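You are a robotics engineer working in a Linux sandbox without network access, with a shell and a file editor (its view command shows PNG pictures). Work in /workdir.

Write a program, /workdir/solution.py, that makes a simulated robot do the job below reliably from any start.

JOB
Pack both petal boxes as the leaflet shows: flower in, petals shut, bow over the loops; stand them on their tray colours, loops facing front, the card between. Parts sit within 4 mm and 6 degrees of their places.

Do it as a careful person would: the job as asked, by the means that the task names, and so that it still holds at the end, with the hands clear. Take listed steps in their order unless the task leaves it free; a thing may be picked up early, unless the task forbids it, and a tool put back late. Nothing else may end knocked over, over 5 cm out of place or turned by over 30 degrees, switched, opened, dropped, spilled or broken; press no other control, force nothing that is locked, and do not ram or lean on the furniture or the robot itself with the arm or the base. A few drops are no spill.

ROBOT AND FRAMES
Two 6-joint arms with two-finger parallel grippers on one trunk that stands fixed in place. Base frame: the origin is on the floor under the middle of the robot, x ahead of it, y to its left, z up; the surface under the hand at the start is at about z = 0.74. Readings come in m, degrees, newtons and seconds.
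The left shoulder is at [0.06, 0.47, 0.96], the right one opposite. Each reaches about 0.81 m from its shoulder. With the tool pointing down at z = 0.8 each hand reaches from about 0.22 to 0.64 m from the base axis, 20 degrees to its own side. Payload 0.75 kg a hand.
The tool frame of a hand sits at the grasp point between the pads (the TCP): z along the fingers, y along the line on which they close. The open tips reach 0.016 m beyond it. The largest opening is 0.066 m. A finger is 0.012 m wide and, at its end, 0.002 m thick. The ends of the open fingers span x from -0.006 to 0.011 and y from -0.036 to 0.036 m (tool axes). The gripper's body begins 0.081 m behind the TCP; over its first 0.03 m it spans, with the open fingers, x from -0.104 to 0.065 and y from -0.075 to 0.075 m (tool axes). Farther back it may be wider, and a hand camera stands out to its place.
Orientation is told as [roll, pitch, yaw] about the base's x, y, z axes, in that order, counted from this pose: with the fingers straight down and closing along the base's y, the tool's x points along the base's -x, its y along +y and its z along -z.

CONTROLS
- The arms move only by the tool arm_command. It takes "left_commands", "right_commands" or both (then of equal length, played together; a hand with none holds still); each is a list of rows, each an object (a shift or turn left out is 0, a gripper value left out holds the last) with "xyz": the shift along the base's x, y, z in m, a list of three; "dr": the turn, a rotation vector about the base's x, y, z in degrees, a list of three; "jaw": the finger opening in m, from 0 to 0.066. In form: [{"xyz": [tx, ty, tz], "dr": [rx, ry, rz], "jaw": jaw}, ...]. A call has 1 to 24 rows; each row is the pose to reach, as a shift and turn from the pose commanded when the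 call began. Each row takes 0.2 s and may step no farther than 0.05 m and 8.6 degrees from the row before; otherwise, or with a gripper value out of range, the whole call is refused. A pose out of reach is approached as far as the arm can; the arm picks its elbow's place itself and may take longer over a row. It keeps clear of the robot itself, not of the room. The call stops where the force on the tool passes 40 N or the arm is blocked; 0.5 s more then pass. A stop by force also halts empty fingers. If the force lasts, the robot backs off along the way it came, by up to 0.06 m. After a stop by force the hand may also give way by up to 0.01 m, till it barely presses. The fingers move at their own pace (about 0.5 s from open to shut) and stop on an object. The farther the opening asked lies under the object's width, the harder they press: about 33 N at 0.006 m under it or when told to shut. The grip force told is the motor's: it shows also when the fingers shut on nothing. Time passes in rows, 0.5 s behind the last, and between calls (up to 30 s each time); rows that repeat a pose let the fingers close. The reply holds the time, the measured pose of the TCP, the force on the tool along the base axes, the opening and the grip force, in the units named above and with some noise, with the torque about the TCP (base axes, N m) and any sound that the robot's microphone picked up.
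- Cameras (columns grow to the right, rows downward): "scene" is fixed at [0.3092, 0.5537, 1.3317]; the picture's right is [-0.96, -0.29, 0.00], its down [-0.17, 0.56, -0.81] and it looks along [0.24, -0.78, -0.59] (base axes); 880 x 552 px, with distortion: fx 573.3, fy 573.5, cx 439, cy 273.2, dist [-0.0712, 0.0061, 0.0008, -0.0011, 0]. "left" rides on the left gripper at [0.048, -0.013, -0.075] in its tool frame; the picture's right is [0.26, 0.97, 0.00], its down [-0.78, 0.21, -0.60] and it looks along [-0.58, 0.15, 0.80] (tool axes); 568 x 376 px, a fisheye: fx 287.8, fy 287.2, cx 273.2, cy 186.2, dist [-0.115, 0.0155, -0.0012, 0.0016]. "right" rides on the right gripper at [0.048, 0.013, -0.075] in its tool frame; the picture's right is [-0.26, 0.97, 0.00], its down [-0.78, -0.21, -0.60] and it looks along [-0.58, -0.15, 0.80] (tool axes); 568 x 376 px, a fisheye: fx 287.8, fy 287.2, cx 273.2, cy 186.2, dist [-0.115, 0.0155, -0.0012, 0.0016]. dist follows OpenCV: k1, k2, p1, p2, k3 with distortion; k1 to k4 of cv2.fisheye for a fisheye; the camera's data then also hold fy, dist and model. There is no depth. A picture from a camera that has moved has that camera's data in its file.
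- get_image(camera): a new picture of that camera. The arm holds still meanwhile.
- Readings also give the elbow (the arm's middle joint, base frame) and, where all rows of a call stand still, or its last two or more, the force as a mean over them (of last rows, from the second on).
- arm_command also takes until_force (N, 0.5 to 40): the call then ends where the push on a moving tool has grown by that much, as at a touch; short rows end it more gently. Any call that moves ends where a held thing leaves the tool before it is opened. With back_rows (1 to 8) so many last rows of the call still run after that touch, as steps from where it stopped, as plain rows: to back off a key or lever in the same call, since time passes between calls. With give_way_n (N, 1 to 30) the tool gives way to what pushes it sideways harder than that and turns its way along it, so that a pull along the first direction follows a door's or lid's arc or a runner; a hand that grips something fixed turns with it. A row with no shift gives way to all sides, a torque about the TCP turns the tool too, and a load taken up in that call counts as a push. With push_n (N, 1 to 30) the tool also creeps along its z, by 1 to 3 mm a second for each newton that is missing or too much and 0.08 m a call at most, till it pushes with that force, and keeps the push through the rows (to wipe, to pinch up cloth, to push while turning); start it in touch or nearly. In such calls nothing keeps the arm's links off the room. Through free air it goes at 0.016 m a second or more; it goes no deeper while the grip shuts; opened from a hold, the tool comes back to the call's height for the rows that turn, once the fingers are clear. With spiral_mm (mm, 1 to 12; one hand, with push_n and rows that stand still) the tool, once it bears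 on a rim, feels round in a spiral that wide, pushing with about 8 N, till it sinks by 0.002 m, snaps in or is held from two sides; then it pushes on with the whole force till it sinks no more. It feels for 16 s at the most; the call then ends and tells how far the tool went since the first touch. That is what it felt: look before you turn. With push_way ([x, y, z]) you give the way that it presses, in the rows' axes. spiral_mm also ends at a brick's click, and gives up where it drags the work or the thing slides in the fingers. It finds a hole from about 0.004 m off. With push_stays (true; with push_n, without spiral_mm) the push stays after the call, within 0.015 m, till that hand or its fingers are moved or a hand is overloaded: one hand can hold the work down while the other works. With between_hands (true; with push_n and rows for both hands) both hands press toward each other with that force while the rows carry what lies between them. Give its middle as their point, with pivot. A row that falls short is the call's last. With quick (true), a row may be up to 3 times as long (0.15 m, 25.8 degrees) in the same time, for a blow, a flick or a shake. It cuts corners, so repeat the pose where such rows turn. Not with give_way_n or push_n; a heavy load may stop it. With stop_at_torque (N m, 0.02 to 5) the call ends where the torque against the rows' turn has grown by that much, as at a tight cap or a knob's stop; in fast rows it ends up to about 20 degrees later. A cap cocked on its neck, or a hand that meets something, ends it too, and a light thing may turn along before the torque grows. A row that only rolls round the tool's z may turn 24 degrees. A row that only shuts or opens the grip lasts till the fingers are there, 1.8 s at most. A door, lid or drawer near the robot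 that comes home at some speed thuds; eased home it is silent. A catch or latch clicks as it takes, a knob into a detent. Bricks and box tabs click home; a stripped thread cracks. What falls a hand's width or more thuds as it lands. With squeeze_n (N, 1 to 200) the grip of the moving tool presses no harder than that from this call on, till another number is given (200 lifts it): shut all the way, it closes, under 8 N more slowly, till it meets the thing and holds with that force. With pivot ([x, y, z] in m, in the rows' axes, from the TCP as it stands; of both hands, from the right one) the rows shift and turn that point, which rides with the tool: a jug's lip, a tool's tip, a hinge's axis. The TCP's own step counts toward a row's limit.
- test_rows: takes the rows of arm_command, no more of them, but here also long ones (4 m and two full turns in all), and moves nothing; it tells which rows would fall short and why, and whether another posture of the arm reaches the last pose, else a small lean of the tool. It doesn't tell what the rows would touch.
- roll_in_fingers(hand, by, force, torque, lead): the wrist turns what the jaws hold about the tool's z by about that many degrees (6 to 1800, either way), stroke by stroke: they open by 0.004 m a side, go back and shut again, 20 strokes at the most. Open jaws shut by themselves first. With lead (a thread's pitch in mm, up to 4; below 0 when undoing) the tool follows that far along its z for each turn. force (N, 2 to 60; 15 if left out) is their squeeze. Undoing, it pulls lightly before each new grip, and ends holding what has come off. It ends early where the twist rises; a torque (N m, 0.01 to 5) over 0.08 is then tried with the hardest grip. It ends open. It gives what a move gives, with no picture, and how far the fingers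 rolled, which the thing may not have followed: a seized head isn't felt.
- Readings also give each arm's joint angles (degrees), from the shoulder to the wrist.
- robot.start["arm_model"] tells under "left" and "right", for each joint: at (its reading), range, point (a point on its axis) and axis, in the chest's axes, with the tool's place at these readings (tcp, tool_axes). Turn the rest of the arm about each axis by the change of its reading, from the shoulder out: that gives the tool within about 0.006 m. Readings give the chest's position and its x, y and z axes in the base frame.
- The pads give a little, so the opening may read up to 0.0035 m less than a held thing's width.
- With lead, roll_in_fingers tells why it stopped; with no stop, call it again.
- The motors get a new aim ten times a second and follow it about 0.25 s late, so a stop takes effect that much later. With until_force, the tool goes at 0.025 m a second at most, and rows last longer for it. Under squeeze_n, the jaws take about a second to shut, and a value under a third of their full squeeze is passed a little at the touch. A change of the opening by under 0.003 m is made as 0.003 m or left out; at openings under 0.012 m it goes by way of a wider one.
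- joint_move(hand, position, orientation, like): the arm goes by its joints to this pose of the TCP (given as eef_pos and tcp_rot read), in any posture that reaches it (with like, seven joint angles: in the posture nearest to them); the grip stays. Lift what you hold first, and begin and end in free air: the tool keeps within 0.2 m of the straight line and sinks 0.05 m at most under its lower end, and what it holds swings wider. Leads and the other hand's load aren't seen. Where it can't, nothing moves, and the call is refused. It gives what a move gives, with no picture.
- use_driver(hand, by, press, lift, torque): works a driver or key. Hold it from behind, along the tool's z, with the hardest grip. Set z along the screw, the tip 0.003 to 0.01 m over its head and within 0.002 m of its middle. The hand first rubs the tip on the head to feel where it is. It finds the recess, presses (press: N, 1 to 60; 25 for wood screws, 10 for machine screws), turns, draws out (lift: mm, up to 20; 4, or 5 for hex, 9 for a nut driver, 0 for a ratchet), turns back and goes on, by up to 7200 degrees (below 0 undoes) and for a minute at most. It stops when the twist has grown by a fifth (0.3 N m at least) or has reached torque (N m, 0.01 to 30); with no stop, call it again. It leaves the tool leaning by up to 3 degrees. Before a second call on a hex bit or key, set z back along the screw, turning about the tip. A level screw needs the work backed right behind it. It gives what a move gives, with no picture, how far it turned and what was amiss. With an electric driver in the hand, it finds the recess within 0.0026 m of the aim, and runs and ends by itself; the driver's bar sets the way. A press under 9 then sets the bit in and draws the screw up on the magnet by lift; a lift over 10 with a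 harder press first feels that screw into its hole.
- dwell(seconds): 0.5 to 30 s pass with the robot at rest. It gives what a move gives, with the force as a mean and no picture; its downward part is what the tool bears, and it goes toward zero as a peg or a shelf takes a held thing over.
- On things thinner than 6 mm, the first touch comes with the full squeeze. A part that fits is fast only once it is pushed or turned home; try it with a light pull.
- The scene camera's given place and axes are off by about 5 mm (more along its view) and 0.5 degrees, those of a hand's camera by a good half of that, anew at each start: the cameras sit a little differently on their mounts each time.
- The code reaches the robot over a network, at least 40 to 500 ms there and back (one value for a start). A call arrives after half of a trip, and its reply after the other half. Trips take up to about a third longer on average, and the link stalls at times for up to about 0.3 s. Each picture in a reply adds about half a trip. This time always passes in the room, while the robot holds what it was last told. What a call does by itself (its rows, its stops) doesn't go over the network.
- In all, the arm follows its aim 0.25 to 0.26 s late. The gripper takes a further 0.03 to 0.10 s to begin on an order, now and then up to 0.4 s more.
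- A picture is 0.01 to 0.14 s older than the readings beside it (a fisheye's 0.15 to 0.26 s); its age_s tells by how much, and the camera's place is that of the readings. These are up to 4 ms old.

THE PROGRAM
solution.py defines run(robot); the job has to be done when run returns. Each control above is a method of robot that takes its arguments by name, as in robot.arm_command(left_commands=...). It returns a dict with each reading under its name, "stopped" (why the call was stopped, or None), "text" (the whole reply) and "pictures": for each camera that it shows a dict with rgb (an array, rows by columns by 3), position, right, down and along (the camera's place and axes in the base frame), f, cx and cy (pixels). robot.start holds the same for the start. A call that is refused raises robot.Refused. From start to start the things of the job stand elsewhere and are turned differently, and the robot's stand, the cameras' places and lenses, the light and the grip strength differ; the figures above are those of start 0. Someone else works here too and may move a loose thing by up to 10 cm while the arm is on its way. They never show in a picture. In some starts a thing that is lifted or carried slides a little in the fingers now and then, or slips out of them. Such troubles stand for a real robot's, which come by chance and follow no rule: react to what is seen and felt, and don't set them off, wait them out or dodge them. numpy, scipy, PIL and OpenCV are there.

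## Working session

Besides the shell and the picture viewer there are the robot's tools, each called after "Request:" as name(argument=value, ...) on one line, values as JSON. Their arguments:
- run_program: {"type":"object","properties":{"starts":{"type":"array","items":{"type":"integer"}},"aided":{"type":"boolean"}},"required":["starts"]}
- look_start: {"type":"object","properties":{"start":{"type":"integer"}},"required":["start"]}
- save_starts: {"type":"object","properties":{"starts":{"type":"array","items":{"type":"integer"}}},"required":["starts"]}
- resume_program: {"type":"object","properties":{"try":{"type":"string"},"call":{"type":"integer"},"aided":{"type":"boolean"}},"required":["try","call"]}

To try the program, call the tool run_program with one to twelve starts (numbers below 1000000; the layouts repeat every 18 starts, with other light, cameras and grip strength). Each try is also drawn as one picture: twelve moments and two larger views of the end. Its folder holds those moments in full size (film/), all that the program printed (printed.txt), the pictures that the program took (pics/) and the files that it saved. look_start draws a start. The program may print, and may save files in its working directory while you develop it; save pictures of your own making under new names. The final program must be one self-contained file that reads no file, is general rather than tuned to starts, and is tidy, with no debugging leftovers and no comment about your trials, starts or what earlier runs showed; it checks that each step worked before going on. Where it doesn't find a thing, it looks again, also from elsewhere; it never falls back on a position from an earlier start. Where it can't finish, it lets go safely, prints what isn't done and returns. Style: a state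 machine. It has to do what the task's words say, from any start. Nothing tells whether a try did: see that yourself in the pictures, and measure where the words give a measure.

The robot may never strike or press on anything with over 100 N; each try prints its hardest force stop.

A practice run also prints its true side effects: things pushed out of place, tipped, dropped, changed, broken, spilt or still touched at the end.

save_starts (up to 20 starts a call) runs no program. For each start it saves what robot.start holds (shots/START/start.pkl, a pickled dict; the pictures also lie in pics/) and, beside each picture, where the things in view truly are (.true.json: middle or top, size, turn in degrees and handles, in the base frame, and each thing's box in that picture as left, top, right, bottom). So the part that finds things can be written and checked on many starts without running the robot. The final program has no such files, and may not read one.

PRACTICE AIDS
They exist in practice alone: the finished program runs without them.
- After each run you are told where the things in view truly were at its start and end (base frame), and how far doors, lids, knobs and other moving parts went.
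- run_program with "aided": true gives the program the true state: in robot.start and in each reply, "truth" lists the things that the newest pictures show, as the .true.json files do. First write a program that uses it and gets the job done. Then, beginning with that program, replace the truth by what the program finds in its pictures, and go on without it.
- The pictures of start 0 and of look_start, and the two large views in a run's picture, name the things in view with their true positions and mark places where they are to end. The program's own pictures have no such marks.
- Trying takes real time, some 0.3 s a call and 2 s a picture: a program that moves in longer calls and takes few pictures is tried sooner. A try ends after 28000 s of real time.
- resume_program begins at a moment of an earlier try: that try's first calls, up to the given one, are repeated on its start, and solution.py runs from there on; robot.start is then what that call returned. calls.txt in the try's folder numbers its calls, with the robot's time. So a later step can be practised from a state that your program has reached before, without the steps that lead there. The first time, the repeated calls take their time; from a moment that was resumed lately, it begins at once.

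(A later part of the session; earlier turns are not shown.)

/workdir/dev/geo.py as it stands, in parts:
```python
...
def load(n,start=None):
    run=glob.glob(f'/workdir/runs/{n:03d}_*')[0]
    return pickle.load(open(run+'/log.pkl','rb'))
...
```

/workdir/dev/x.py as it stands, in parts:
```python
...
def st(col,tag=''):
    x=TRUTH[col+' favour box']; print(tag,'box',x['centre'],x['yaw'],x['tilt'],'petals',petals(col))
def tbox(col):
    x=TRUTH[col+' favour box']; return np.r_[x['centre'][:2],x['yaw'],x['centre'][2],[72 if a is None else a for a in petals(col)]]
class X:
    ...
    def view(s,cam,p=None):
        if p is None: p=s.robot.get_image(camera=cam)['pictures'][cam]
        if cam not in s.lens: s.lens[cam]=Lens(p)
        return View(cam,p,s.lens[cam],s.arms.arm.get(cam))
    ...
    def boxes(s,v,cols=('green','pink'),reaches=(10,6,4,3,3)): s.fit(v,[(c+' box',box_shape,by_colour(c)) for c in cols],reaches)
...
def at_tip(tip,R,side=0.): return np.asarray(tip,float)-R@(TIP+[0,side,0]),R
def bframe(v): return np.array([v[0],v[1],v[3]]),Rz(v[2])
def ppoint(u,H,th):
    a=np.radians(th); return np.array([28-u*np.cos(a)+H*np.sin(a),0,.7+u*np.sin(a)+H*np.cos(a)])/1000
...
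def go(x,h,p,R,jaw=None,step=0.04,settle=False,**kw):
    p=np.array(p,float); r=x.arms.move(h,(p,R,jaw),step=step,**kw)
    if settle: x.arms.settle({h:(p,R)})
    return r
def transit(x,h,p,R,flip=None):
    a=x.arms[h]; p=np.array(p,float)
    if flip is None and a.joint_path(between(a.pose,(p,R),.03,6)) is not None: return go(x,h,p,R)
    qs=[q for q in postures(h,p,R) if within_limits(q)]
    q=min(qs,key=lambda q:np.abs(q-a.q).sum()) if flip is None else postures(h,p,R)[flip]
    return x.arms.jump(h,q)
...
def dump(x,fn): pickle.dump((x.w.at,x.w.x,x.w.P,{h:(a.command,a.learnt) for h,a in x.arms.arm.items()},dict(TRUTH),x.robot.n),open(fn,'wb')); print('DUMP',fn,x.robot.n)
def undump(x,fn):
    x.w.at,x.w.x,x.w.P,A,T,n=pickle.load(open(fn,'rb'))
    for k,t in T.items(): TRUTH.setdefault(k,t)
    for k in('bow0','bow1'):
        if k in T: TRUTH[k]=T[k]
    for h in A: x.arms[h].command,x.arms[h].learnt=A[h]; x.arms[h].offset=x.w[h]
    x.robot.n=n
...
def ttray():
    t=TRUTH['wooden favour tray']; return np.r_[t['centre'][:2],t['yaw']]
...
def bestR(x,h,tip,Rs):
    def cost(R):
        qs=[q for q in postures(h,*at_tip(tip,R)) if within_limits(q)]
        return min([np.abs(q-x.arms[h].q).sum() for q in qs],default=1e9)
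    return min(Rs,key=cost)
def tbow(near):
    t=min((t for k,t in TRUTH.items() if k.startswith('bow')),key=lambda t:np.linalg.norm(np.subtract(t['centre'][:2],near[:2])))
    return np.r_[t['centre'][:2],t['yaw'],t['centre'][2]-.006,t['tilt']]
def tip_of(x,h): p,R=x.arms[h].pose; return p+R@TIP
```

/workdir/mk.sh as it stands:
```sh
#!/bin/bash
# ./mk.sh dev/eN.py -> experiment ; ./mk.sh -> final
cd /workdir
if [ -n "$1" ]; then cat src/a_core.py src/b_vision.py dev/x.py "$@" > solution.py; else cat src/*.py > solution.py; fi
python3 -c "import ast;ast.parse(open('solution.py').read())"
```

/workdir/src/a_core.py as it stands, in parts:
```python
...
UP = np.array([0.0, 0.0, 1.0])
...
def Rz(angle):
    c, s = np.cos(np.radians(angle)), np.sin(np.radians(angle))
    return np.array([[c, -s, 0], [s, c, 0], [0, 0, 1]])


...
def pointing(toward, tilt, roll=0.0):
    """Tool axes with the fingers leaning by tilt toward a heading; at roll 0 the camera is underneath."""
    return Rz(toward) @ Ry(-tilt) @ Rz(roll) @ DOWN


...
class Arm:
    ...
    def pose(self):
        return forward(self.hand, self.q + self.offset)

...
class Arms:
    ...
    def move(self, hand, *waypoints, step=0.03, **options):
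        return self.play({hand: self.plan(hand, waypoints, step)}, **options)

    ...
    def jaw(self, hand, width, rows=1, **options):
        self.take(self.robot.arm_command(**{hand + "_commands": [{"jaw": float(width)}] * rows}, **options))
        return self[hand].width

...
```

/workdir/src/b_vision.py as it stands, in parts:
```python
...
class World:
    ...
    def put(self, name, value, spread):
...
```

View /workdir/tmp/s.png

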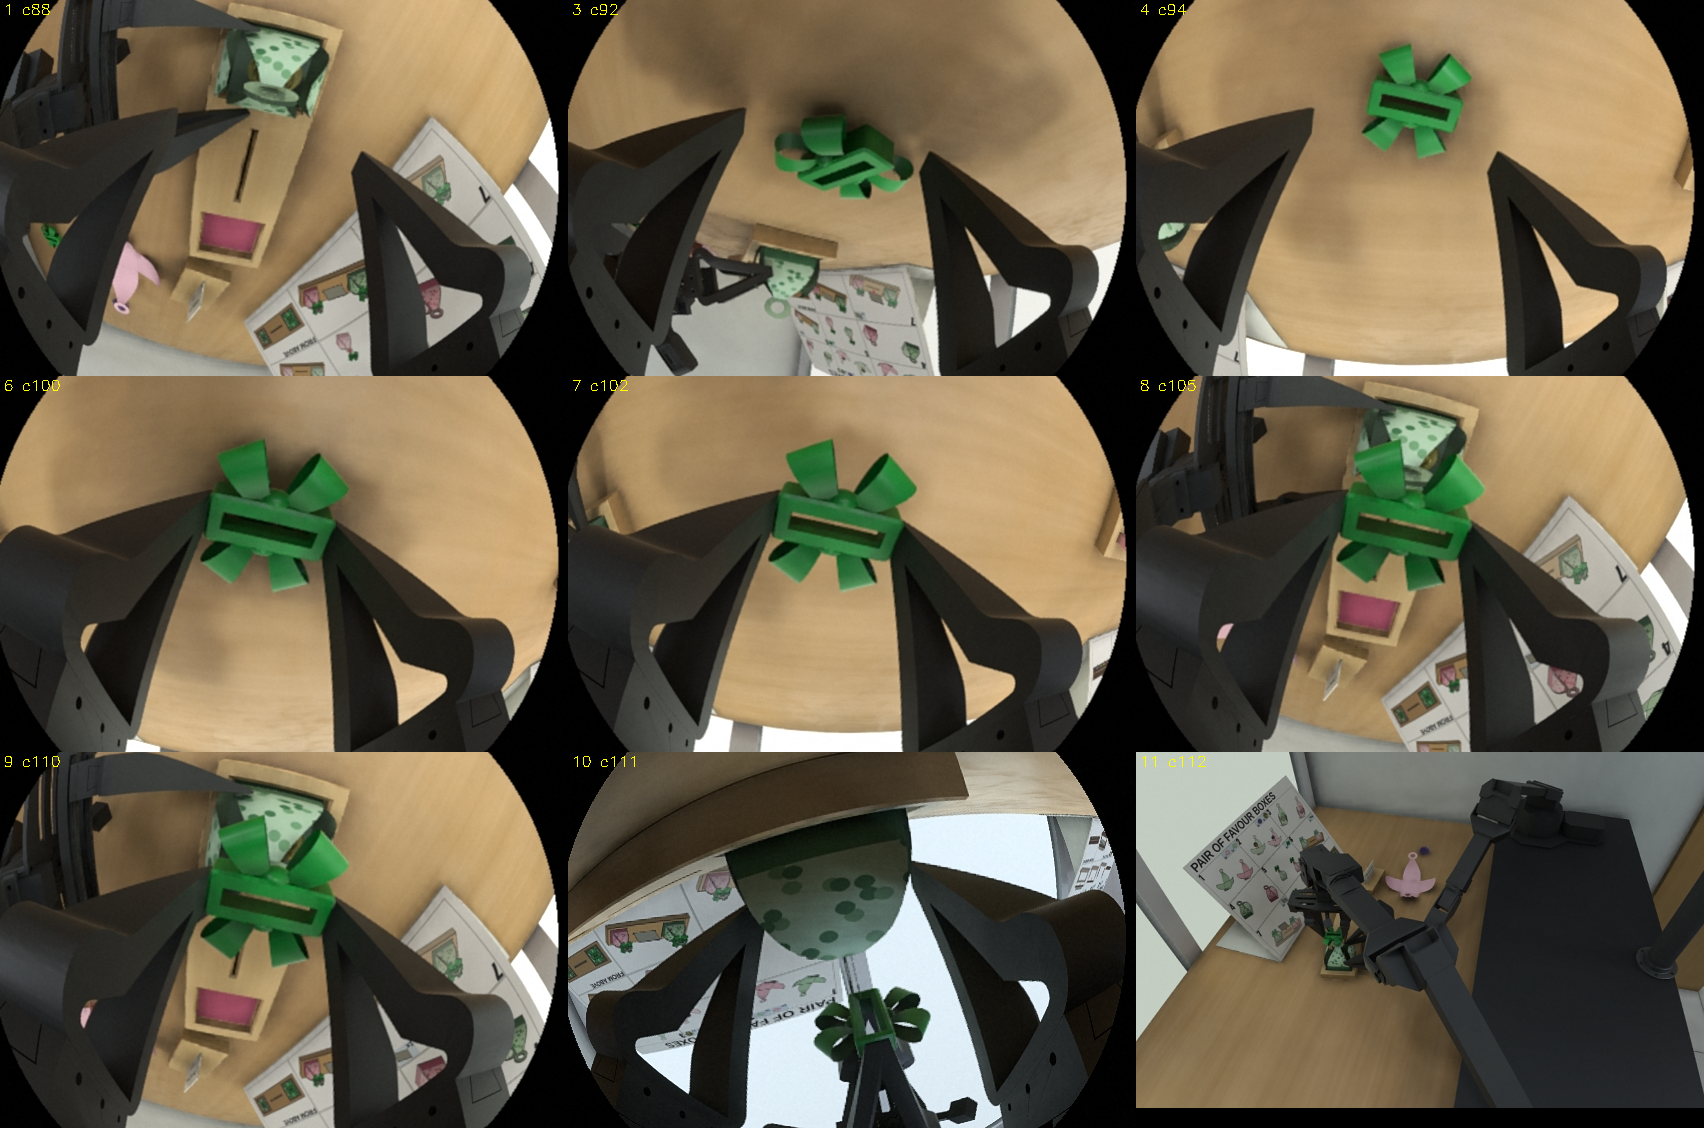

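```bash
cd /workdir; python3 - <<'E'
import pickle,cv2,numpy as np
L=[e for e in pickle.load(open('runs/019_start9/log.pkl','rb')) if e[0]=='pic']
a=L[10][3]['rgb'][185:335,225:385,::-1]; a=(255*(a/255.)**.6).astype(np.uint8)
b=L[7][3]['rgb'][55:225,195:365,::-1][:150,:160]
cv2.imwrite('tmp/s.png',cv2.resize(np.hstack([a,b]),None,fx=5,fy=5,interpolation=cv2.INTER_CUBIC))
E
```

```text
(no output)
```

View /workdir/tmp/s.png

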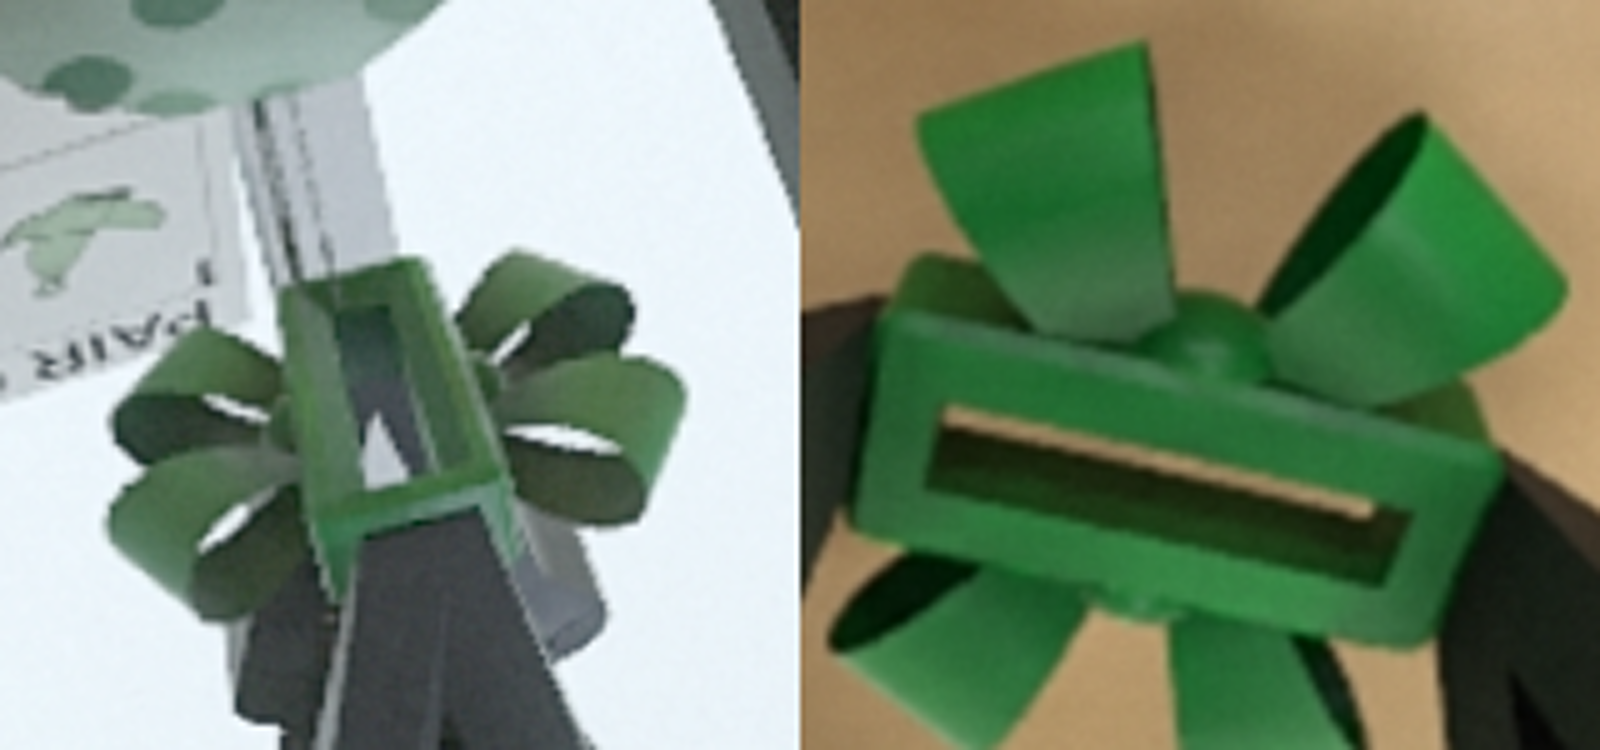

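```bash
cd /workdir
cat > dev/e20.py <<'E'
def main(x):
    undump(x,'/workdir/runs/019_start9/d6.pkl'); A=x.arms; col='green'; L,Rt='left','right'
    held,R2=pickle.load(open('/workdir/runs/019_start9/h.pkl','rb'))
    o,Z=bframe(x.w['green box']); o=o+[-.001,-.003,0]
    def rep(tag): x.view(Rt); st(col,tag); print('    bow',(tbow(o)-np.r_[tbox(col)[:4],0])*[1e3,1e3,1,1e3,1],'F',A[L].force,'z %.1f'%((A[L].pose[0]+A[L].pose[1]@held-o)[2]*1e3))
    for z in (.088,.075,.066,.060,.056,.052):
        go(x,L,o+UP*z-R2@held,R2,step=.004,free=False); rep('z %.3f'%z)
    x.view(L); dump(x,'d7.pkl')
    A.jaw(L,.066,3); rep('L open'); go(x,L,o+UP*.12-R2@held,R2); A.jaw(Rt,.066,3); rep('R open'); x.view(L); dump(x,'d8.pkl')
E
./mk.sh dev/e20.py
```

```text
(no output)
```

Request:
resume_program(try="019_start9", call=112, aided=true)

```text
start 9: the program ran to its end; ended at 189 s after 19 calls; force stops 0; side effects: none; picture: runs/020_start9/film.png
truly, at the start (base frame, m): wooden favour tray middle [0.51, -0.004, 0.749], turned -80.0 degrees; green favour box middle [0.374, -0.015, 0.74], turned 61.0 degrees; yellow wax rose middle [0.258, 0.172, 0.755], turned -19.0 degrees; ribbon bow middle [0.438, 0.282, 0.746], turned 169.0 degrees; pink favour box middle [0.398, -0.227, 0.74], turned 99.0 degrees; purple wax peony middle [0.394, -0.398, 0.75], turned -135.0 degrees; ribbon bow middle [0.259, -0.261, 0.746], turned 107.0 degrees; greeting card middle [0.519, -0.218, 0.773], turned -95.0 degrees; pink box front loop petal middle [0.407, -0.283, 0.757], turned to 72.1 degrees (shut 0.0, open 70.0); pink box left petal middle [0.348, -0.235, 0.752], turned to 72.2 degrees (shut 0.0, open 70.0); pink box right petal middle [0.448, -0.219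, 0.752], turned to 72.2 degrees (shut 0.0, open 70.0); pink box back loop petal middle [0.389, -0.171, 0.757], turned to 72.1 degrees (shut 0.0, open 70.0); card holder middle [0.519, -0.218, 0.75], turned -95.0 degrees; green box left petal middle [0.33, 0.009, 0.752], turned to 72.2 degrees (shut 0.0, open 70.0); green box back loop petal middle [0.401, 0.035, 0.757], turned to 72.1 degrees (shut 0.0, open 70.0); green box front loop petal middle [0.346, -0.065, 0.757], turned to 72.1 degrees (shut 0.0, open 70.0)
truly, at the end (base frame, m): wooden favour tray middle [0.51, -0.004, 0.749], turned -80.0 degrees; green favour box middle [0.495, 0.084, 0.746], turned 101.0 degrees; yellow wax rose middle [0.498, 0.085, 0.762], turned -13.0 degrees; ribbon bow middle [0.496, 0.083, 0.81], turned 101.0 degrees; pink favour box middle [0.398, -0.227, 0.74], turned 99.0 degrees; purple wax peony middle [0.394, -0.398, 0.75], turned -135.0 degrees; ribbon bow middle [0.259, -0.261, 0.746], turned 107.0 degrees; greeting card middle [0.519, -0.218, 0.773], turned -95.0 degrees; green box left petal middle [0.464, 0.078, 0.772], turned to 14.2 degrees (shut 0.0, open 70.0); green box front loop petal middle [0.498, 0.063, 0.779], turned to -0.0 degrees (shut 0.0, open 70.0); green box back loop petal middle [0.491, 0.105, 0.779], turned to -0.0 degrees (shut 0.0, open 70.0); green box right petal middle [0.525, 0.089, 0.772], turned to 13.9 degrees (shut 0.0, open 70.0); pink box back loop petal middle [0.389, -0.171, 0.757], turned to 72.1 degrees (shut 0.0, open 70.0); favour box leaflet middle [0.726, -0.101, 0.873], turned -93.0 degrees; pink box right petal middle [0.448, -0.219, 0.752], turned to 72.2 degrees (shut 0.0, open 70.0); card holder middle [0.519, -0.218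, 0.75], turned -95.0 degrees
truly, parts that move: pink box front loop petal turns from 0 (shut) to 70 (open) degrees: 72.1 at the start, 72.1 to 72.1 on the way, 72.1 at the end; pink box left petal turns from 0 (shut) to 70 (open) degrees: 72.2 at the start, 72.2 to 72.2 on the way, 72.2 at the end; pink box right petal turns from 0 (shut) to 70 (open) degrees: 72.2 at the start, 72.2 to 72.2 on the way, 72.2 at the end; pink box back loop petal turns from 0 (shut) to 70 (open) degrees: 72.1 at the start, 72.1 to 72.1 on the way, 72.1 at the end; green box left petal turns from 0 (shut) to 70 (open) degrees: 72.2 at the start, 13 to 72.2 on the way, 14.2 at the end; green box back loop petal turns from 0 (shut) to 70 (open) degrees: 72.1 at the start, -0 to 72.1 on the way, -0 at the end; green box front loop petal turns from 0 (shut) to 70 (open) degrees: 72.1 at the start, -0 to 72.1 on the way, -0 at the end; green box right petal turns from 0 (shut) to 70 (open) degrees: 11.5 at the start, 11.5 to 14.3 on the way, 13.9 at the end
z 0.088 box [0.494, 0.084, 0.746] 101.0 0 petals [-0.0, 13.1, -0.0, 14.3]
    bow [ 2. -1. -2. 91.  0.] F [-9.8  7.8  1.1] z 90.9
z 0.075 box [0.494, 0.084, 0.746] 101.0 0 petals [-0.0, 13.0, -0.0, 14.3]
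    bow [ 1. -1. -1. 76.  0.] F [ 2.1 -1.   3. ] z 75.8
z 0.066 box [0.494, 0.084, 0.746] 101.0 0 petals [-0.0, 13.0, -0.0, 14.3]
    bow [ 1. -1. -1. 67.  0.] F [ 0.8 -0.1  1.3] z 67.3
z 0.060 box [0.494, 0.084, 0.746] 101.0 0 petals [-0.0, 13.0, -0.0, 14.3]
    bow [ 0.  0. -1. 59.  0.] F [ 2.3 -1.6  2.2] z 59.4
z 0.056 box [0.494, 0.084, 0.746] 101.0 0 petals [-0.0, 13.5, -0.0, 13.9]
    bow [ 2. -2. -1. 59.  0.] F [-11.1   9.9  -0.2] z 58.9
z 0.052 box [0.495, 0.084, 0.746] 101.0 0 petals [-0.0, 13.8, -0.0, 13.8]
    bow [ 1. -2. -1. 59.  1.] F [-4.5  4.6 -2.2] z 58.6
DUMP d7.pkl 125
L open box [0.495, 0.084, 0.746] 101.0 0 petals [-0.0, 13.7, -0.0, 13.9]
    bow [ 1. -1.  0. 58.  3.] F [ 4.6 -2.9 -0.6] z 58.9
R open box [0.495, 0.084, 0.746] 101.0 0 petals [-0.0, 14.2, -0.0, 13.9]
    bow [ 1. -1.  0. 58.  2.] F [-3.3  1.  -3.4] z 128.5
DUMP d8.pkl 131
```

```bash
cd /workdir
cat > dev/e21.py <<'E'
def main(x):
    undump(x,'/workdir/runs/020_start9/d8.pkl'); A=x.arms; col='green'; L,Rt='left','right'
    held,R2=pickle.load(open('/workdir/runs/019_start9/h.pkl','rb'))
    o,Z=bframe(x.w['green box']); o=o+[-.001,-.003,0]
    def rep(tag): x.view(Rt); st(col,tag); print('    bow',(tbow(o)-np.r_[tbox(col)[:4],0])*[1e3,1e3,1,1e3,1],'w',A[L].width)
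    p,R=A[Rt].pose; go(x,Rt,p-R[:,2]*.05,R)
    go(x,L,*at_tip(o+UP*.048,R2),step=.012); go(x,L,*at_tip(o+UP*.036,R2),jaw=.056,step=.004); rep('down')
    A.jaw(L,.043,6,squeeze_n=6); rep('shut'); A.jaw(L,.043,24); rep('held'); x.view(L)
    A.jaw(L,.066,4); rep('open')
    A.jaw(L,.04,10,squeeze_n=25); rep('hard'); A.jaw(L,.04,24); A.jaw(L,.066,4); rep('open')
E
./mk.sh dev/e21.py
```

```text
(no output)
```

Request:
resume_program(try="020_start9", call=131, aided=true)

```text
start 9: the program ran to its end; ended at 220 s after 16 calls; force stops 0; side effects: favour green left is still touched; picture: runs/021_start9/film.png
truly, at the start (base frame, m): wooden favour tray middle [0.51, -0.004, 0.749], turned -80.0 degrees; green favour box middle [0.374, -0.015, 0.74], turned 61.0 degrees; yellow wax rose middle [0.258, 0.172, 0.755], turned -19.0 degrees; ribbon bow middle [0.438, 0.282, 0.746], turned 169.0 degrees; pink favour box middle [0.398, -0.227, 0.74], turned 99.0 degrees; purple wax peony middle [0.394, -0.398, 0.75], turned -135.0 degrees; ribbon bow middle [0.259, -0.261, 0.746], turned 107.0 degrees; greeting card middle [0.519, -0.218, 0.773], turned -95.0 degrees; pink box front loop petal middle [0.407, -0.283, 0.757], turned to 72.1 degrees (shut 0.0, open 70.0); pink box left petal middle [0.348, -0.235, 0.752], turned to 72.2 degrees (shut 0.0, open 70.0); pink box right petal middle [0.448, -0.219, 0.752], turned to 72.2 degrees (shut 0.0, open 70.0); pink box back loop petal middle [0.389, -0.171, 0.757], turned to 72.1 degrees (shut 0.0, open 70.0); card holder middle [0.519, -0.218, 0.75], turned -95.0 degrees; green box left petal middle [0.33, 0.009, 0.752], turned to 72.2 degrees (shut 0.0, open 70.0); green box back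 loop petal middle [0.401, 0.035, 0.757], turned to 72.1 degrees (shut 0.0, open 70.0); green box front loop petal middle [0.346, -0.065, 0.757], turned to 72.1 degrees (shut 0.0, open 70.0)
truly, at the end (base frame, m): wooden favour tray middle [0.51, -0.005, 0.749], turned -79.0 degrees; green favour box middle [0.495, 0.082, 0.746], turned 101.0 degrees; yellow wax rose middle [0.497, 0.083, 0.762], turned -13.0 degrees; ribbon bow middle [0.495, 0.081, 0.81], turned 101.0 degrees; pink favour box middle [0.398, -0.227, 0.74], turned 99.0 degrees; purple wax peony middle [0.394, -0.398, 0.75], turned -135.0 degrees; ribbon bow middle [0.259, -0.261, 0.746], turned 107.0 degrees; greeting card middle [0.519, -0.218, 0.773], turned -95.0 degrees; green box front loop petal middle [0.499, 0.061, 0.779], turned to -0.0 degrees (shut 0.0, open 70.0); green box back loop petal middle [0.491, 0.103, 0.779], turned to -0.0 degrees (shut 0.0, open 70.0); green box right petal middle [0.522, 0.087, 0.772], turned to 7.2 degrees (shut 0.0, open 70.0); green box left petal middle [0.465, 0.076, 0.772], turned to 14.0 degrees (shut 0.0, open 70.0); pink box back loop petal middle [0.389, -0.171, 0.757], turned to 72.1 degrees (shut 0.0, open 70.0); favour box leaflet middle [0.726, -0.101, 0.873], turned -93.0 degrees; pink box right petal middle [0.448, -0.219, 0.752], turned to 72.2 degrees (shut 0.0, open 70.0); card holder middle [0.519, -0.218, 0.75], turned -95.0 degrees
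truly, parts that move: pink box front loop petal turns from 0 (shut) to 70 (open) degrees: 72.1 at the start, 72.1 to 72.1 on the way, 72.1 at the end; pink box left petal turns from 0 (shut) to 70 (open) degrees: 72.2 at the start, 72.2 to 72.2 on the way, 72.2 at the end; pink box right petal turns from 0 (shut) to 70 (open) degrees: 72.2 at the start, 72.2 to 72.2 on the way, 72.2 at the end; pink box back loop petal turns from 0 (shut) to 70 (open) degrees: 72.1 at the start, 72.1 to 72.1 on the way, 72.1 at the end; green box left petal turns from 0 (shut) to 70 (open) degrees: 72.2 at the start, -0.1 to 72.2 on the way, 14 at the end; green box back loop petal turns from 0 (shut) to 70 (open) degrees: 72.1 at the start, -0 to 72.1 on the way, -0 at the end; green box front loop petal turns from 0 (shut) to 70 (open) degrees: 72.1 at the start, -0 to 72.1 on the way, -0 at the end; green box right petal turns from 0 (shut) to 70 (open) degrees: 14.3 at the start, -0.1 to 17.8 on the way, 7.2 at the end
down box [0.492, 0.082, 0.746] 103.0 0 petals [-0.0, 1.5, -0.0, 10.8]
    bow [ 1. -1.  0. 58.  3.] w 0.0551
shut box [0.495, 0.083, 0.746] 102.0 0 petals [-0.0, -0.0, -0.0, -0.0]
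    bow [ 1. -2.  0. 58.  4.] w 0.0469
held box [0.495, 0.082, 0.746] 102.0 0 petals [-0.0, -0.0, -0.0, -0.0]
    bow [ 1. -1.  0. 58.  4.] w 0.0469
open box [0.495, 0.082, 0.746] 102.0 0 petals [-0.0, 14.6, -0.0, 2.1]
    bow [ 1. -1.  0. 58.  4.] w 0.0659
hard box [0.495, 0.082, 0.746] 101.0 0 petals [-0.0, -0.1, -0.0, -0.1]
    bow [ 0. -1.  0. 58.  4.] w 0.0494
open box [0.495, 0.082, 0.746] 101.0 0 petals [-0.0, 13.9, -0.0, 7.1]
    bow [ 0. -1.  0. 58.  4.] w 0.0659
```

```bash
cd /workdir
cat > dev/e22.py <<'E'
def main(x):
    undump(x,'/workdir/runs/020_start9/d8.pkl'); A=x.arms; col='green'; L,Rt='left','right'
    held,R2=pickle.load(open('/workdir/runs/019_start9/h.pkl','rb'))
    o,Z=bframe(x.w['green box']); o=o+[-.001,-.003,0]
    def rep(tag): x.view(Rt); st(col,tag); print('    bow',(tbow(o)-np.r_[tbox(col)[:4],0])*[1e3,1e3,1,1e3,1],'w',A[L].width,'F',A[L].force,'tip',(tip_of(x,L)-o)*1e3)
    p,R=A[Rt].pose; go(x,Rt,p-R[:,2]*.06,R)
    go(x,L,*at_tip(o+UP*.062,R2),step=.012); A.jaw(L,0,squeeze_n=35); rep('grip')
    for z in (.052,.042,.030):
        r=go(x,L,*at_tip(o+UP*z,R2),step=.004,free=False); rep('push %.3f %s'%(z,r))
    go(x,L,*at_tip(o+UP*.064,R2),step=.01,free=False); rep('back')
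    go(x,L,*at_tip(o+UP*.085,R2),step=.004,free=False); rep('pull'); x.view('scene')
    go(x,L,*at_tip(o+UP*.062,R2),step=.004,free=False); rep('down')
    A.jaw(L,.066); go(x,L,*at_tip(o+UP*.074,R2),step=.01); A.jaw(L,0,squeeze_n=3); rep('rings edge')
    go(x,L,*at_tip(o+UP*.11,R2),step=.005,free=False); rep('lift'); x.view('scene')
E
./mk.sh dev/e22.py
```

```text
(no output)
```

Request:
resume_program(try="020_start9", call=131, aided=true)

```text
start 9: the program ran to its end; ended at 221 s after 24 calls; force stops 0; side effects: favour bow a is still touched; picture: runs/022_start9/film.png
truly, at the start (base frame, m): wooden favour tray middle [0.51, -0.004, 0.749], turned -80.0 degrees; green favour box middle [0.374, -0.015, 0.74], turned 61.0 degrees; yellow wax rose middle [0.258, 0.172, 0.755], turned -19.0 degrees; ribbon bow middle [0.438, 0.282, 0.746], turned 169.0 degrees; pink favour box middle [0.398, -0.227, 0.74], turned 99.0 degrees; purple wax peony middle [0.394, -0.398, 0.75], turned -135.0 degrees; ribbon bow middle [0.259, -0.261, 0.746], turned 107.0 degrees; greeting card middle [0.519, -0.218, 0.773], turned -95.0 degrees; pink box front loop petal middle [0.407, -0.283, 0.757], turned to 72.1 degrees (shut 0.0, open 70.0); pink box left petal middle [0.348, -0.235, 0.752], turned to 72.2 degrees (shut 0.0, open 70.0); pink box right petal middle [0.448, -0.219, 0.752], turned to 72.2 degrees (shut 0.0, open 70.0); pink box back loop petal middle [0.389, -0.171, 0.757], turned to 72.1 degrees (shut 0.0, open 70.0); card holder middle [0.519, -0.218, 0.75], turned -95.0 degrees; green box left petal middle [0.33, 0.009, 0.752], turned to 72.2 degrees (shut 0.0, open 70.0); green box back loop petal middle [0.401, 0.035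, 0.757], turned to 72.1 degrees (shut 0.0, open 70.0); green box front loop petal middle [0.346, -0.065, 0.757], turned to 72.1 degrees (shut 0.0, open 70.0)
truly, at the end (base frame, m): wooden favour tray middle [0.51, -0.006, 0.749], turned -79.0 degrees; green favour box middle [0.495, 0.083, 0.746], turned 101.0 degrees; yellow wax rose middle [0.497, 0.084, 0.762], turned -12.0 degrees; ribbon bow middle [0.496, 0.082, 0.872], turned 100.0 degrees; pink favour box middle [0.398, -0.227, 0.74], turned 99.0 degrees; purple wax peony middle [0.394, -0.398, 0.75], turned -135.0 degrees; ribbon bow middle [0.259, -0.261, 0.746], turned 107.0 degrees; greeting card middle [0.519, -0.218, 0.773], turned -95.0 degrees; green box left petal middle [0.46, 0.076, 0.771], turned to 26.1 degrees (shut 0.0, open 70.0); green box front loop petal middle [0.5, 0.059, 0.78], turned to 5.7 degrees (shut 0.0, open 70.0); green box back loop petal middle [0.49, 0.109, 0.78], turned to 9.3 degrees (shut 0.0, open 70.0); green box right petal middle [0.52, 0.088, 0.772], turned to 2.6 degrees (shut 0.0, open 70.0); pink box back loop petal middle [0.389, -0.171, 0.757], turned to 72.1 degrees (shut 0.0, open 70.0); pink box right petal middle [0.448, -0.219, 0.752], turned to 72.2 degrees (shut 0.0, open 70.0); favour box leaflet middle [0.726, -0.101, 0.873], turned -93.0 degrees; card holder middle [0.519, -0.218, 0.75], turned -95.0 degrees
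truly, parts that move: pink box front loop petal turns from 0 (shut) to 70 (open) degrees: 72.1 at the start, 72.1 to 72.1 on the way, 72.1 at the end; pink box left petal turns from 0 (shut) to 70 (open) degrees: 72.2 at the start, 72.2 to 72.2 on the way, 72.2 at the end; pink box right petal turns from 0 (shut) to 70 (open) degrees: 72.2 at the start, 72.2 to 72.2 on the way, 72.2 at the end; pink box back loop petal turns from 0 (shut) to 70 (open) degrees: 72.1 at the start, 72.1 to 72.1 on the way, 72.1 at the end; green box left petal turns from 0 (shut) to 70 (open) degrees: 72.2 at the start, 1.6 to 72.2 on the way, 26.1 at the end; green box back loop petal turns from 0 (shut) to 70 (open) degrees: 72.1 at the start, -0 to 72.1 on the way, 9.3 at the end; green box front loop petal turns from 0 (shut) to 70 (open) degrees: 72.1 at the start, -0 to 72.1 on the way, 5.7 at the end; green box right petal turns from 0 (shut) to 70 (open) degrees: 13.9 at the start, -0 to 18.5 on the way, 2.6 at the end
grip box [0.493, 0.082, 0.746] 101.0 0 petals [0.1, 15.7, 0.3, 13.6]
    bow [ 3. -1.  1. 59.  4.] w 0.0396 F [-0.6 -0.4  3.2] tip [ 0.64  0.16 63.52]
push 0.052 None box [0.494, 0.081, 0.746] 101.0 0 petals [-0.0, 20.0, -0.0, 8.5]
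    bow [ 3. -1.  0. 58.  3.] w 0.0395 F [-5.7  5.6 11.4] tip [ 2.   -0.95 61.79]
push 0.042 None box [0.496, 0.081, 0.746] 101.0 0 petals [-0.0, 26.5, -0.0, -0.0]
    bow [ 2. -1. -1. 58.  4.] w 0.0396 F [ 1.9 -1.3 17.2] tip [ 4.18 -3.03 57.88]
push 0.030 None box [0.496, 0.081, 0.746] 101.0 0 petals [-0.0, 27.1, -0.0, 0.5]
    bow [ 2.  0. -1. 58.  4.] w 0.0371 F [-4.1  3.  12.8] tip [ 4.51 -4.27 43.37]
back box [0.495, 0.082, 0.746] 100.0 0 petals [1.8, 23.8, 0.2, 2.9]
    bow [ 0.  1.  0. 78.  6.] w 0.0371 F [ 4.1 -4.2 -4. ] tip [ 0.38 -0.86 63.96]
pull box [0.495, 0.082, 0.746] 100.0 0 petals [11.2, 24.3, 7.9, 3.1]
    bow [-1.  2.  0. 98.  6.] w 0.0371 F [ 3.3 -0.8 -4. ] tip [-0.05 -0.36 83.51]
down box [0.495, 0.083, 0.746] 101.0 0 petals [8.9, 25.4, 6.5, 2.4]
    bow [ 0. -1. -1. 81.  5.] w 0.0371 F [ 0.3 -1.5  4.9] tip [ 1.37 -2.32 66.66]
rings edge box [0.495, 0.083, 0.746] 101.0 0 petals [9.3, 26.1, 5.7, 2.6]
    bow [ 1. -1. -1. 81.  7.] w 0.0408 F [ 4.5 -5.   0.7] tip [ 1.6  -1.56 78.68]
lift box [0.495, 0.083, 0.746] 101.0 0 petals [9.3, 26.1, 5.7, 2.6]
    bow [  1.  -1.  -1. 120.   7.] w 0.0407 F [ 5.8 -3.8 -0.6] tip [  1.38  -1.38 117.78]
```

```bash
cd /workdir
cat >> dev/x.py <<'E'
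def petal_r(z,th,loop=False):
    t=np.linspace(0,1,60)
    H,u=(62.9*t,CubicSpline([0,0.15,0.3,0.45,0.6,0.75,0.88,1],[0,-0.8,-0.5,0.8,4,10,18.4,28.9])(t)) if loop else (51.8*t,CubicSpline([0,0.15,0.3,0.45,0.6,0.75,0.88,0.96,1],[0,0,0.3,1,2.6,5.5,9.9,14,16.7])(t))
    P=np.array([ppoint(a,b,th) for a,b in zip(u,H)]); return np.interp(z,P[:,2],P[:,0])
E
cat > dev/e23.py <<'E'
def main(x):
    undump(x,'/workdir/runs/016_start9/d3.pkl'); A=x.arms; col='green'; L,Rt='left','right'
    v=x.w['green box']; x.w.put('green box',np.r_[v[:3],.749,tbox(col)[4:]],[.003,.003,1,1e-3,3,3,3,3]); x.boxes(x.view(L),('green',))
    o,Z=bframe(x.w['green box']); yaw=x.w['green box'][2]
    RR=pointing(yaw-82,72,0)
    transit(x,Rt,*at_tip(o+UP*.1-RR[:,2]*.12,RR)); x.boxes(x.view(Rt),('green',))
    go(x,Rt,*at_tip(o+UP*.04-RR[:,2]*.09,RR)); x.boxes(x.view(Rt),('green',))
    RL=bestR(x,L,o+UP*.05,[pointing(yaw,0,r) for r in(0,180)])
    go(x,L,*at_tip(o+UP*.11,RL)); x.boxes(x.view(L),('green',)); o,Z=bframe(x.w['green box'])
    def rep(tag): x.view(Rt); st(col,tag+' wL %.4f wR %.4f'%(A[L].width,A[Rt].width))
    go(x,L,*at_tip(o+UP*.052,RL),step=.012); go(x,L,*at_tip(o+UP*.050,RL),jaw=.055,squeeze_n=5)
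    A.move(L,*[(*at_tip(o+UP*z,RL),min(.066,2*petal_r(z,9)+.003)) for z in (.046,.042,.038,.034,.03,.026,.022)],free=False); rep('slid')
    A.jaw(L,0,squeeze_n=6); rep('pinch'); dump(x,'d9.pkl')
    go(x,L,*at_tip(o+UP*.05,RL),step=.005,free=False); rep('lifted')
    go(x,L,*at_tip(o+UP*.019,RL),step=.004,free=False); rep('lowered')
    o[2]=.746
    go(x,Rt,*at_tip(o+UP*.044+Z[:,1]*.008,RR),step=.012); rep('R in'); go(x,Rt,*at_tip(o+UP*.039+Z[:,1]*.008,RR),step=.012)
    A.jaw(Rt,.044,5,squeeze_n=5); rep('R shut'); A.jaw(Rt,.044,15); rep('wait')
    A.jaw(L,.066,4); go(x,L,*at_tip(o+UP*.13,RL),step=.015); rep('L up')
    go(x,Rt,*at_tip(o+UP*.07+Z[:,1]*.008,RR),step=.005,free=False); rep('R lift'); x.view(L)
E
./mk.sh dev/e23.py
```

```text
(no output)
```

Request:
resume_program(try="016_start9", call=61, aided=true)

```text
start 9: the program ran to its end; ended at 147 s after 30 calls; force stops 0; side effects: none; picture: runs/023_start9/film.png
truly, at the start (base frame, m): wooden favour tray middle [0.51, -0.004, 0.749], turned -80.0 degrees; green favour box middle [0.374, -0.015, 0.74], turned 61.0 degrees; yellow wax rose middle [0.258, 0.172, 0.755], turned -19.0 degrees; ribbon bow middle [0.438, 0.282, 0.746], turned 169.0 degrees; pink favour box middle [0.398, -0.227, 0.74], turned 99.0 degrees; purple wax peony middle [0.394, -0.398, 0.75], turned -135.0 degrees; ribbon bow middle [0.259, -0.261, 0.746], turned 107.0 degrees; greeting card middle [0.519, -0.218, 0.773], turned -95.0 degrees; pink box front loop petal middle [0.407, -0.283, 0.757], turned to 72.1 degrees (shut 0.0, open 70.0); pink box left petal middle [0.348, -0.235, 0.752], turned to 72.2 degrees (shut 0.0, open 70.0); pink box right petal middle [0.448, -0.219, 0.752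], turned to 72.2 degrees (shut 0.0, open 70.0); pink box back loop petal middle [0.389, -0.171, 0.757], turned to 72.1 degrees (shut 0.0, open 70.0); card holder middle [0.519, -0.218, 0.75], turned -95.0 degrees; green box left petal middle [0.33, 0.009, 0.752], turned to 72.2 degrees (shut 0.0, open 70.0); green box back loop petal middle [0.401, 0.035, 0.757], turned to 72.1 degrees (shut 0.0, open 70.0); green box front loop petal middle [0.346, -0.065, 0.757], turned to 72.1 degrees (shut 0.0, open 70.0)
truly, at the end (base frame, m): wooden favour tray middle [0.517, 0.004, 0.749], turned -79.0 degrees; green favour box middle [0.501, 0.092, 0.746], turned 102.0 degrees; yellow wax rose middle [0.506, 0.092, 0.762], turned -15.0 degrees; ribbon bow middle [0.438, 0.282, 0.746], turned 169.0 degrees; pink favour box middle [0.398, -0.227, 0.74], turned 99.0 degrees; purple wax peony middle [0.394, -0.398, 0.75], turned -135.0 degrees; ribbon bow middle [0.259, -0.261, 0.746], turned 107.0 degrees; greeting card middle [0.519, -0.218, 0.773], turned -95.0 degrees; green box left petal middle [0.469, 0.086, 0.771], turned to 21.1 degrees (shut 0.0, open 70.0); green box front loop petal middle [0.506, 0.068, 0.78], turned to 6.3 degrees (shut 0.0, open 70.0); green box back loop petal middle [0.496, 0.119, 0.78], turned to 10.2 degrees (shut 0.0, open 70.0); green box right petal middle [0.527, 0.097, 0.772], turned to 4.2 degrees (shut 0.0, open 70.0); pink box back loop petal middle [0.389, -0.171, 0.757], turned to 72.1 degrees (shut 0.0, open 70.0); favour box leaflet middle [0.726, -0.101, 0.873], turned -93.0 degrees; pink box right petal middle [0.448, -0.219, 0.752], turned to 72.2 degrees (shut 0.0, open 70.0); card holder middle [0.519, -0.218, 0.75], turned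 -95.0 degrees
truly, parts that move: pink box front loop petal turns from 0 (shut) to 70 (open) degrees: 72.1 at the start, 72.1 to 72.1 on the way, 72.1 at the end; pink box left petal turns from 0 (shut) to 70 (open) degrees: 72.2 at the start, 72.2 to 72.2 on the way, 72.2 at the end; pink box right petal turns from 0 (shut) to 70 (open) degrees: 72.2 at the start, 72.2 to 72.2 on the way, 72.2 at the end; pink box back loop petal turns from 0 (shut) to 70 (open) degrees: 72.1 at the start, 72.1 to 72.1 on the way, 72.1 at the end; green box left petal turns from 0 (shut) to 70 (open) degrees: 72.2 at the start, -0 to 72.2 on the way, 21.1 at the end; green box back loop petal turns from 0 (shut) to 70 (open) degrees: 72.1 at the start, -0 to 72.1 on the way, 10.2 at the end; green box front loop petal turns from 0 (shut) to 70 (open) degrees: 72.1 at the start, -0 to 72.1 on the way, 6.3 at the end; green box right petal turns from 0 (shut) to 70 (open) degrees: 21.3 at the start, -0 to 21.3 on the way, 4.2 at the end
  fit left [(125, 138)] 1
  fit right [(56, 89)] 2
  fit right [(68, 102)] 1
  fit left [(159, 171)] 1
slid wL 0.0630 wR 0.0660 box [0.494, 0.085, 0.746] 100.0 0 petals [11.7, 11.0, 9.5, 9.6]
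pinch wL 0.0530 wR 0.0660 box [0.494, 0.085, 0.746] 100.0 0 petals [11.2, -0.0, 9.8, -0.0]
DUMP d9.pkl 74
lifted wL 0.0530 wR 0.0660 box [0.494, 0.084, 0.775] 100.0 0 petals [58.8, -0.0, 58.0, -0.0]
lowered wL 0.0530 wR 0.0660 box [0.494, 0.084, 0.746] 100.0 0 petals [15.4, -0.0, 4.9, -0.0]
R in wL 0.0536 wR 0.0658 box [0.495, 0.084, 0.746] 100.0 0 petals [21.6, -0.0, -0.0, -0.0]
R shut wL 0.0538 wR 0.0454 box [0.499, 0.089, 0.746] 98.0 0 petals [0.6, -0.0, -0.0, -0.0]
wait wL 0.0538 wR 0.0450 box [0.499, 0.089, 0.746] 98.0 0 petals [-0.0, -0.0, -0.0, -0.0]
L up wL 0.0658 wR 0.0422 box [0.5, 0.091, 0.746] 100.0 0 petals [-0.0, 21.2, -0.0, -0.0]
R lift wL 0.0658 wR 0.0436 box [0.501, 0.092, 0.746] 102.0 0 petals [10.2, 21.1, 6.3, 4.2]
```

```bash
cd /workdir
cat > dev/e24.py <<'E'
def main(x):
    undump(x,'/workdir/runs/023_start9/d9.pkl'); A=x.arms; col='green'; L,Rt='left','right'
    tip=tip_of(x,L); R=A[L].pose[1]
    def rep(tag): x.view(Rt); st(col,tag+' tray %s'%ttray())
    for a in (3,5,7,-4,-6):
        go(x,L,*at_tip(tip,Rz(a)@R),free=False); rep('twist %d'%a)
        A.jaw(L,.066,8); rep('   open')
        A.jaw(L,0,squeeze_n=6)
E
./mk.sh dev/e24.py
```

```text
(no output)
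```

Request:
resume_program(try="023_start9", call=74, aided=true)

```text
start 9: the program ran to its end; ended at 155 s after 25 calls; force stops 0; side effects: favour green left is still touched; favour green right is still touched; picture: runs/024_start9/film.png
truly, at the start (base frame, m): wooden favour tray middle [0.51, -0.004, 0.749], turned -80.0 degrees; green favour box middle [0.374, -0.015, 0.74], turned 61.0 degrees; yellow wax rose middle [0.258, 0.172, 0.755], turned -19.0 degrees; ribbon bow middle [0.438, 0.282, 0.746], turned 169.0 degrees; pink favour box middle [0.398, -0.227, 0.74], turned 99.0 degrees; purple wax peony middle [0.394, -0.398, 0.75], turned -135.0 degrees; ribbon bow middle [0.259, -0.261, 0.746], turned 107.0 degrees; greeting card middle [0.519, -0.218, 0.773], turned -95.0 degrees; pink box front loop petal middle [0.407, -0.283, 0.757], turned to 72.1 degrees (shut 0.0, open 70.0); pink box left petal middle [0.348, -0.235, 0.752], turned to 72.2 degrees (shut 0.0, open 70.0); pink box right petal middle [0.448, -0.219, 0.752], turned to 72.2 degrees (shut 0.0, open 70.0); pink box back loop petal middle [0.389, -0.171, 0.757], turned to 72.1 degrees (shut 0.0, open 70.0); card holder middle [0.519, -0.218, 0.75], turned -95.0 degrees; green box left petal middle [0.33, 0.009, 0.752], turned to 72.2 degrees (shut 0.0, open 70.0); green box back loop petal middle [0.401, 0.035, 0.757], turned to 72.1 degrees (shut 0.0, open 70.0); green box front loop petal middle [0.346, -0.065, 0.757], turned to 72.1 degrees (shut 0.0, open 70.0)
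truly, at the end (base frame, m): wooden favour tray middle [0.51, -0.004, 0.749], turned -80.0 degrees; green favour box middle [0.494, 0.085, 0.746], turned 96.0 degrees; yellow wax rose middle [0.498, 0.085, 0.762], turned -17.0 degrees; ribbon bow middle [0.438, 0.282, 0.746], turned 169.0 degrees; pink favour box middle [0.398, -0.227, 0.74], turned 99.0 degrees; purple wax peony middle [0.394, -0.398, 0.75], turned -135.0 degrees; ribbon bow middle [0.259, -0.261, 0.746], turned 107.0 degrees; greeting card middle [0.519, -0.218, 0.773], turned -95.0 degrees; green box front loop petal middle [0.497, 0.063, 0.779], turned to 0.9 degrees (shut 0.0, open 70.0); green box back loop petal middle [0.492, 0.107, 0.78], turned to 1.4 degrees (shut 0.0, open 70.0); green box left petal middle [0.47, 0.082, 0.772], turned to -0.0 degrees (shut 0.0, open 70.0); green box right petal middle [0.519, 0.088, 0.772], turned to -0.0 degrees (shut 0.0, open 70.0); pink box back loop petal middle [0.389, -0.171, 0.757], turned to 72.1 degrees (shut 0.0, open 70.0); pink box right petal middle [0.448, -0.219, 0.752], turned to 72.2 degrees (shut 0.0, open 70.0); favour box leaflet middle [0.726, -0.101, 0.873], turned -93.0 degrees; card holder middle [0.519, -0.218, 0.75], turned -95.0 degrees
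truly, parts that move: pink box front loop petal turns from 0 (shut) to 70 (open) degrees: 72.1 at the start, 72.1 to 72.1 on the way, 72.1 at the end; pink box left petal turns from 0 (shut) to 70 (open) degrees: 72.2 at the start, 72.2 to 72.2 on the way, 72.2 at the end; pink box right petal turns from 0 (shut) to 70 (open) degrees: 72.2 at the start, 72.2 to 72.2 on the way, 72.2 at the end; pink box back loop petal turns from 0 (shut) to 70 (open) degrees: 72.1 at the start, 72.1 to 72.1 on the way, 72.1 at the end; green box left petal turns from 0 (shut) to 70 (open) degrees: 72.2 at the start, -0 to 72.2 on the way, -0 at the end; green box back loop petal turns from 0 (shut) to 70 (open) degrees: 72.1 at the start, -0 to 72.1 on the way, 1.4 at the end; green box front loop petal turns from 0 (shut) to 70 (open) degrees: 72.1 at the start, -0 to 72.1 on the way, 0.9 at the end; green box right petal turns from 0 (shut) to 70 (open) degrees: 21.3 at the start, -0 to 21.3 on the way, -0 at the end
twist 3 tray [  0.51  -0.   -80.  ] box [0.494, 0.085, 0.747] 103.0 0 petals [4.6, -0.0, 2.8, -0.0]
   open tray [  0.51  -0.   -80.  ] box [0.494, 0.085, 0.746] 102.0 0 petals [7.0, 6.9, 3.3, 12.7]
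twist 5 tray [  0.51  -0.   -80.  ] box [0.495, 0.084, 0.746] 103.0 0 petals [4.7, -0.0, -0.0, -0.0]
   open tray [  0.51  -0.   -80.  ] box [0.495, 0.085, 0.746] 103.0 0 petals [4.2, 7.0, 0.5, 7.1]
twist 7 tray [  0.51  -0.   -80.  ] box [0.494, 0.085, 0.748] 105.0 0 petals [-0.0, -0.0, -0.0, -0.0]
   open tray [  0.51  -0.   -80.  ] box [0.494, 0.085, 0.746] 103.0 0 petals [1.4, 5.4, 1.5, 6.9]
twist -4 tray [  0.51  -0.   -80.  ] box [0.494, 0.085, 0.747] 95.0 0 petals [-0.0, -0.0, -0.0, -0.0]
   open tray [  0.51  -0.   -80.  ] box [0.494, 0.085, 0.746] 96.0 0 petals [0.5, 3.8, 0.6, 6.8]
twist -6 tray [  0.51  -0.   -80.  ] box [0.495, 0.085, 0.746] 95.0 0 petals [-0.0, -0.0, -0.0, -0.0]
   open tray [  0.51  -0.   -80.  ] box [0.495, 0.085, 0.746] 96.0 0 petals [0.9, 5.8, 0.6, 5.1]
```

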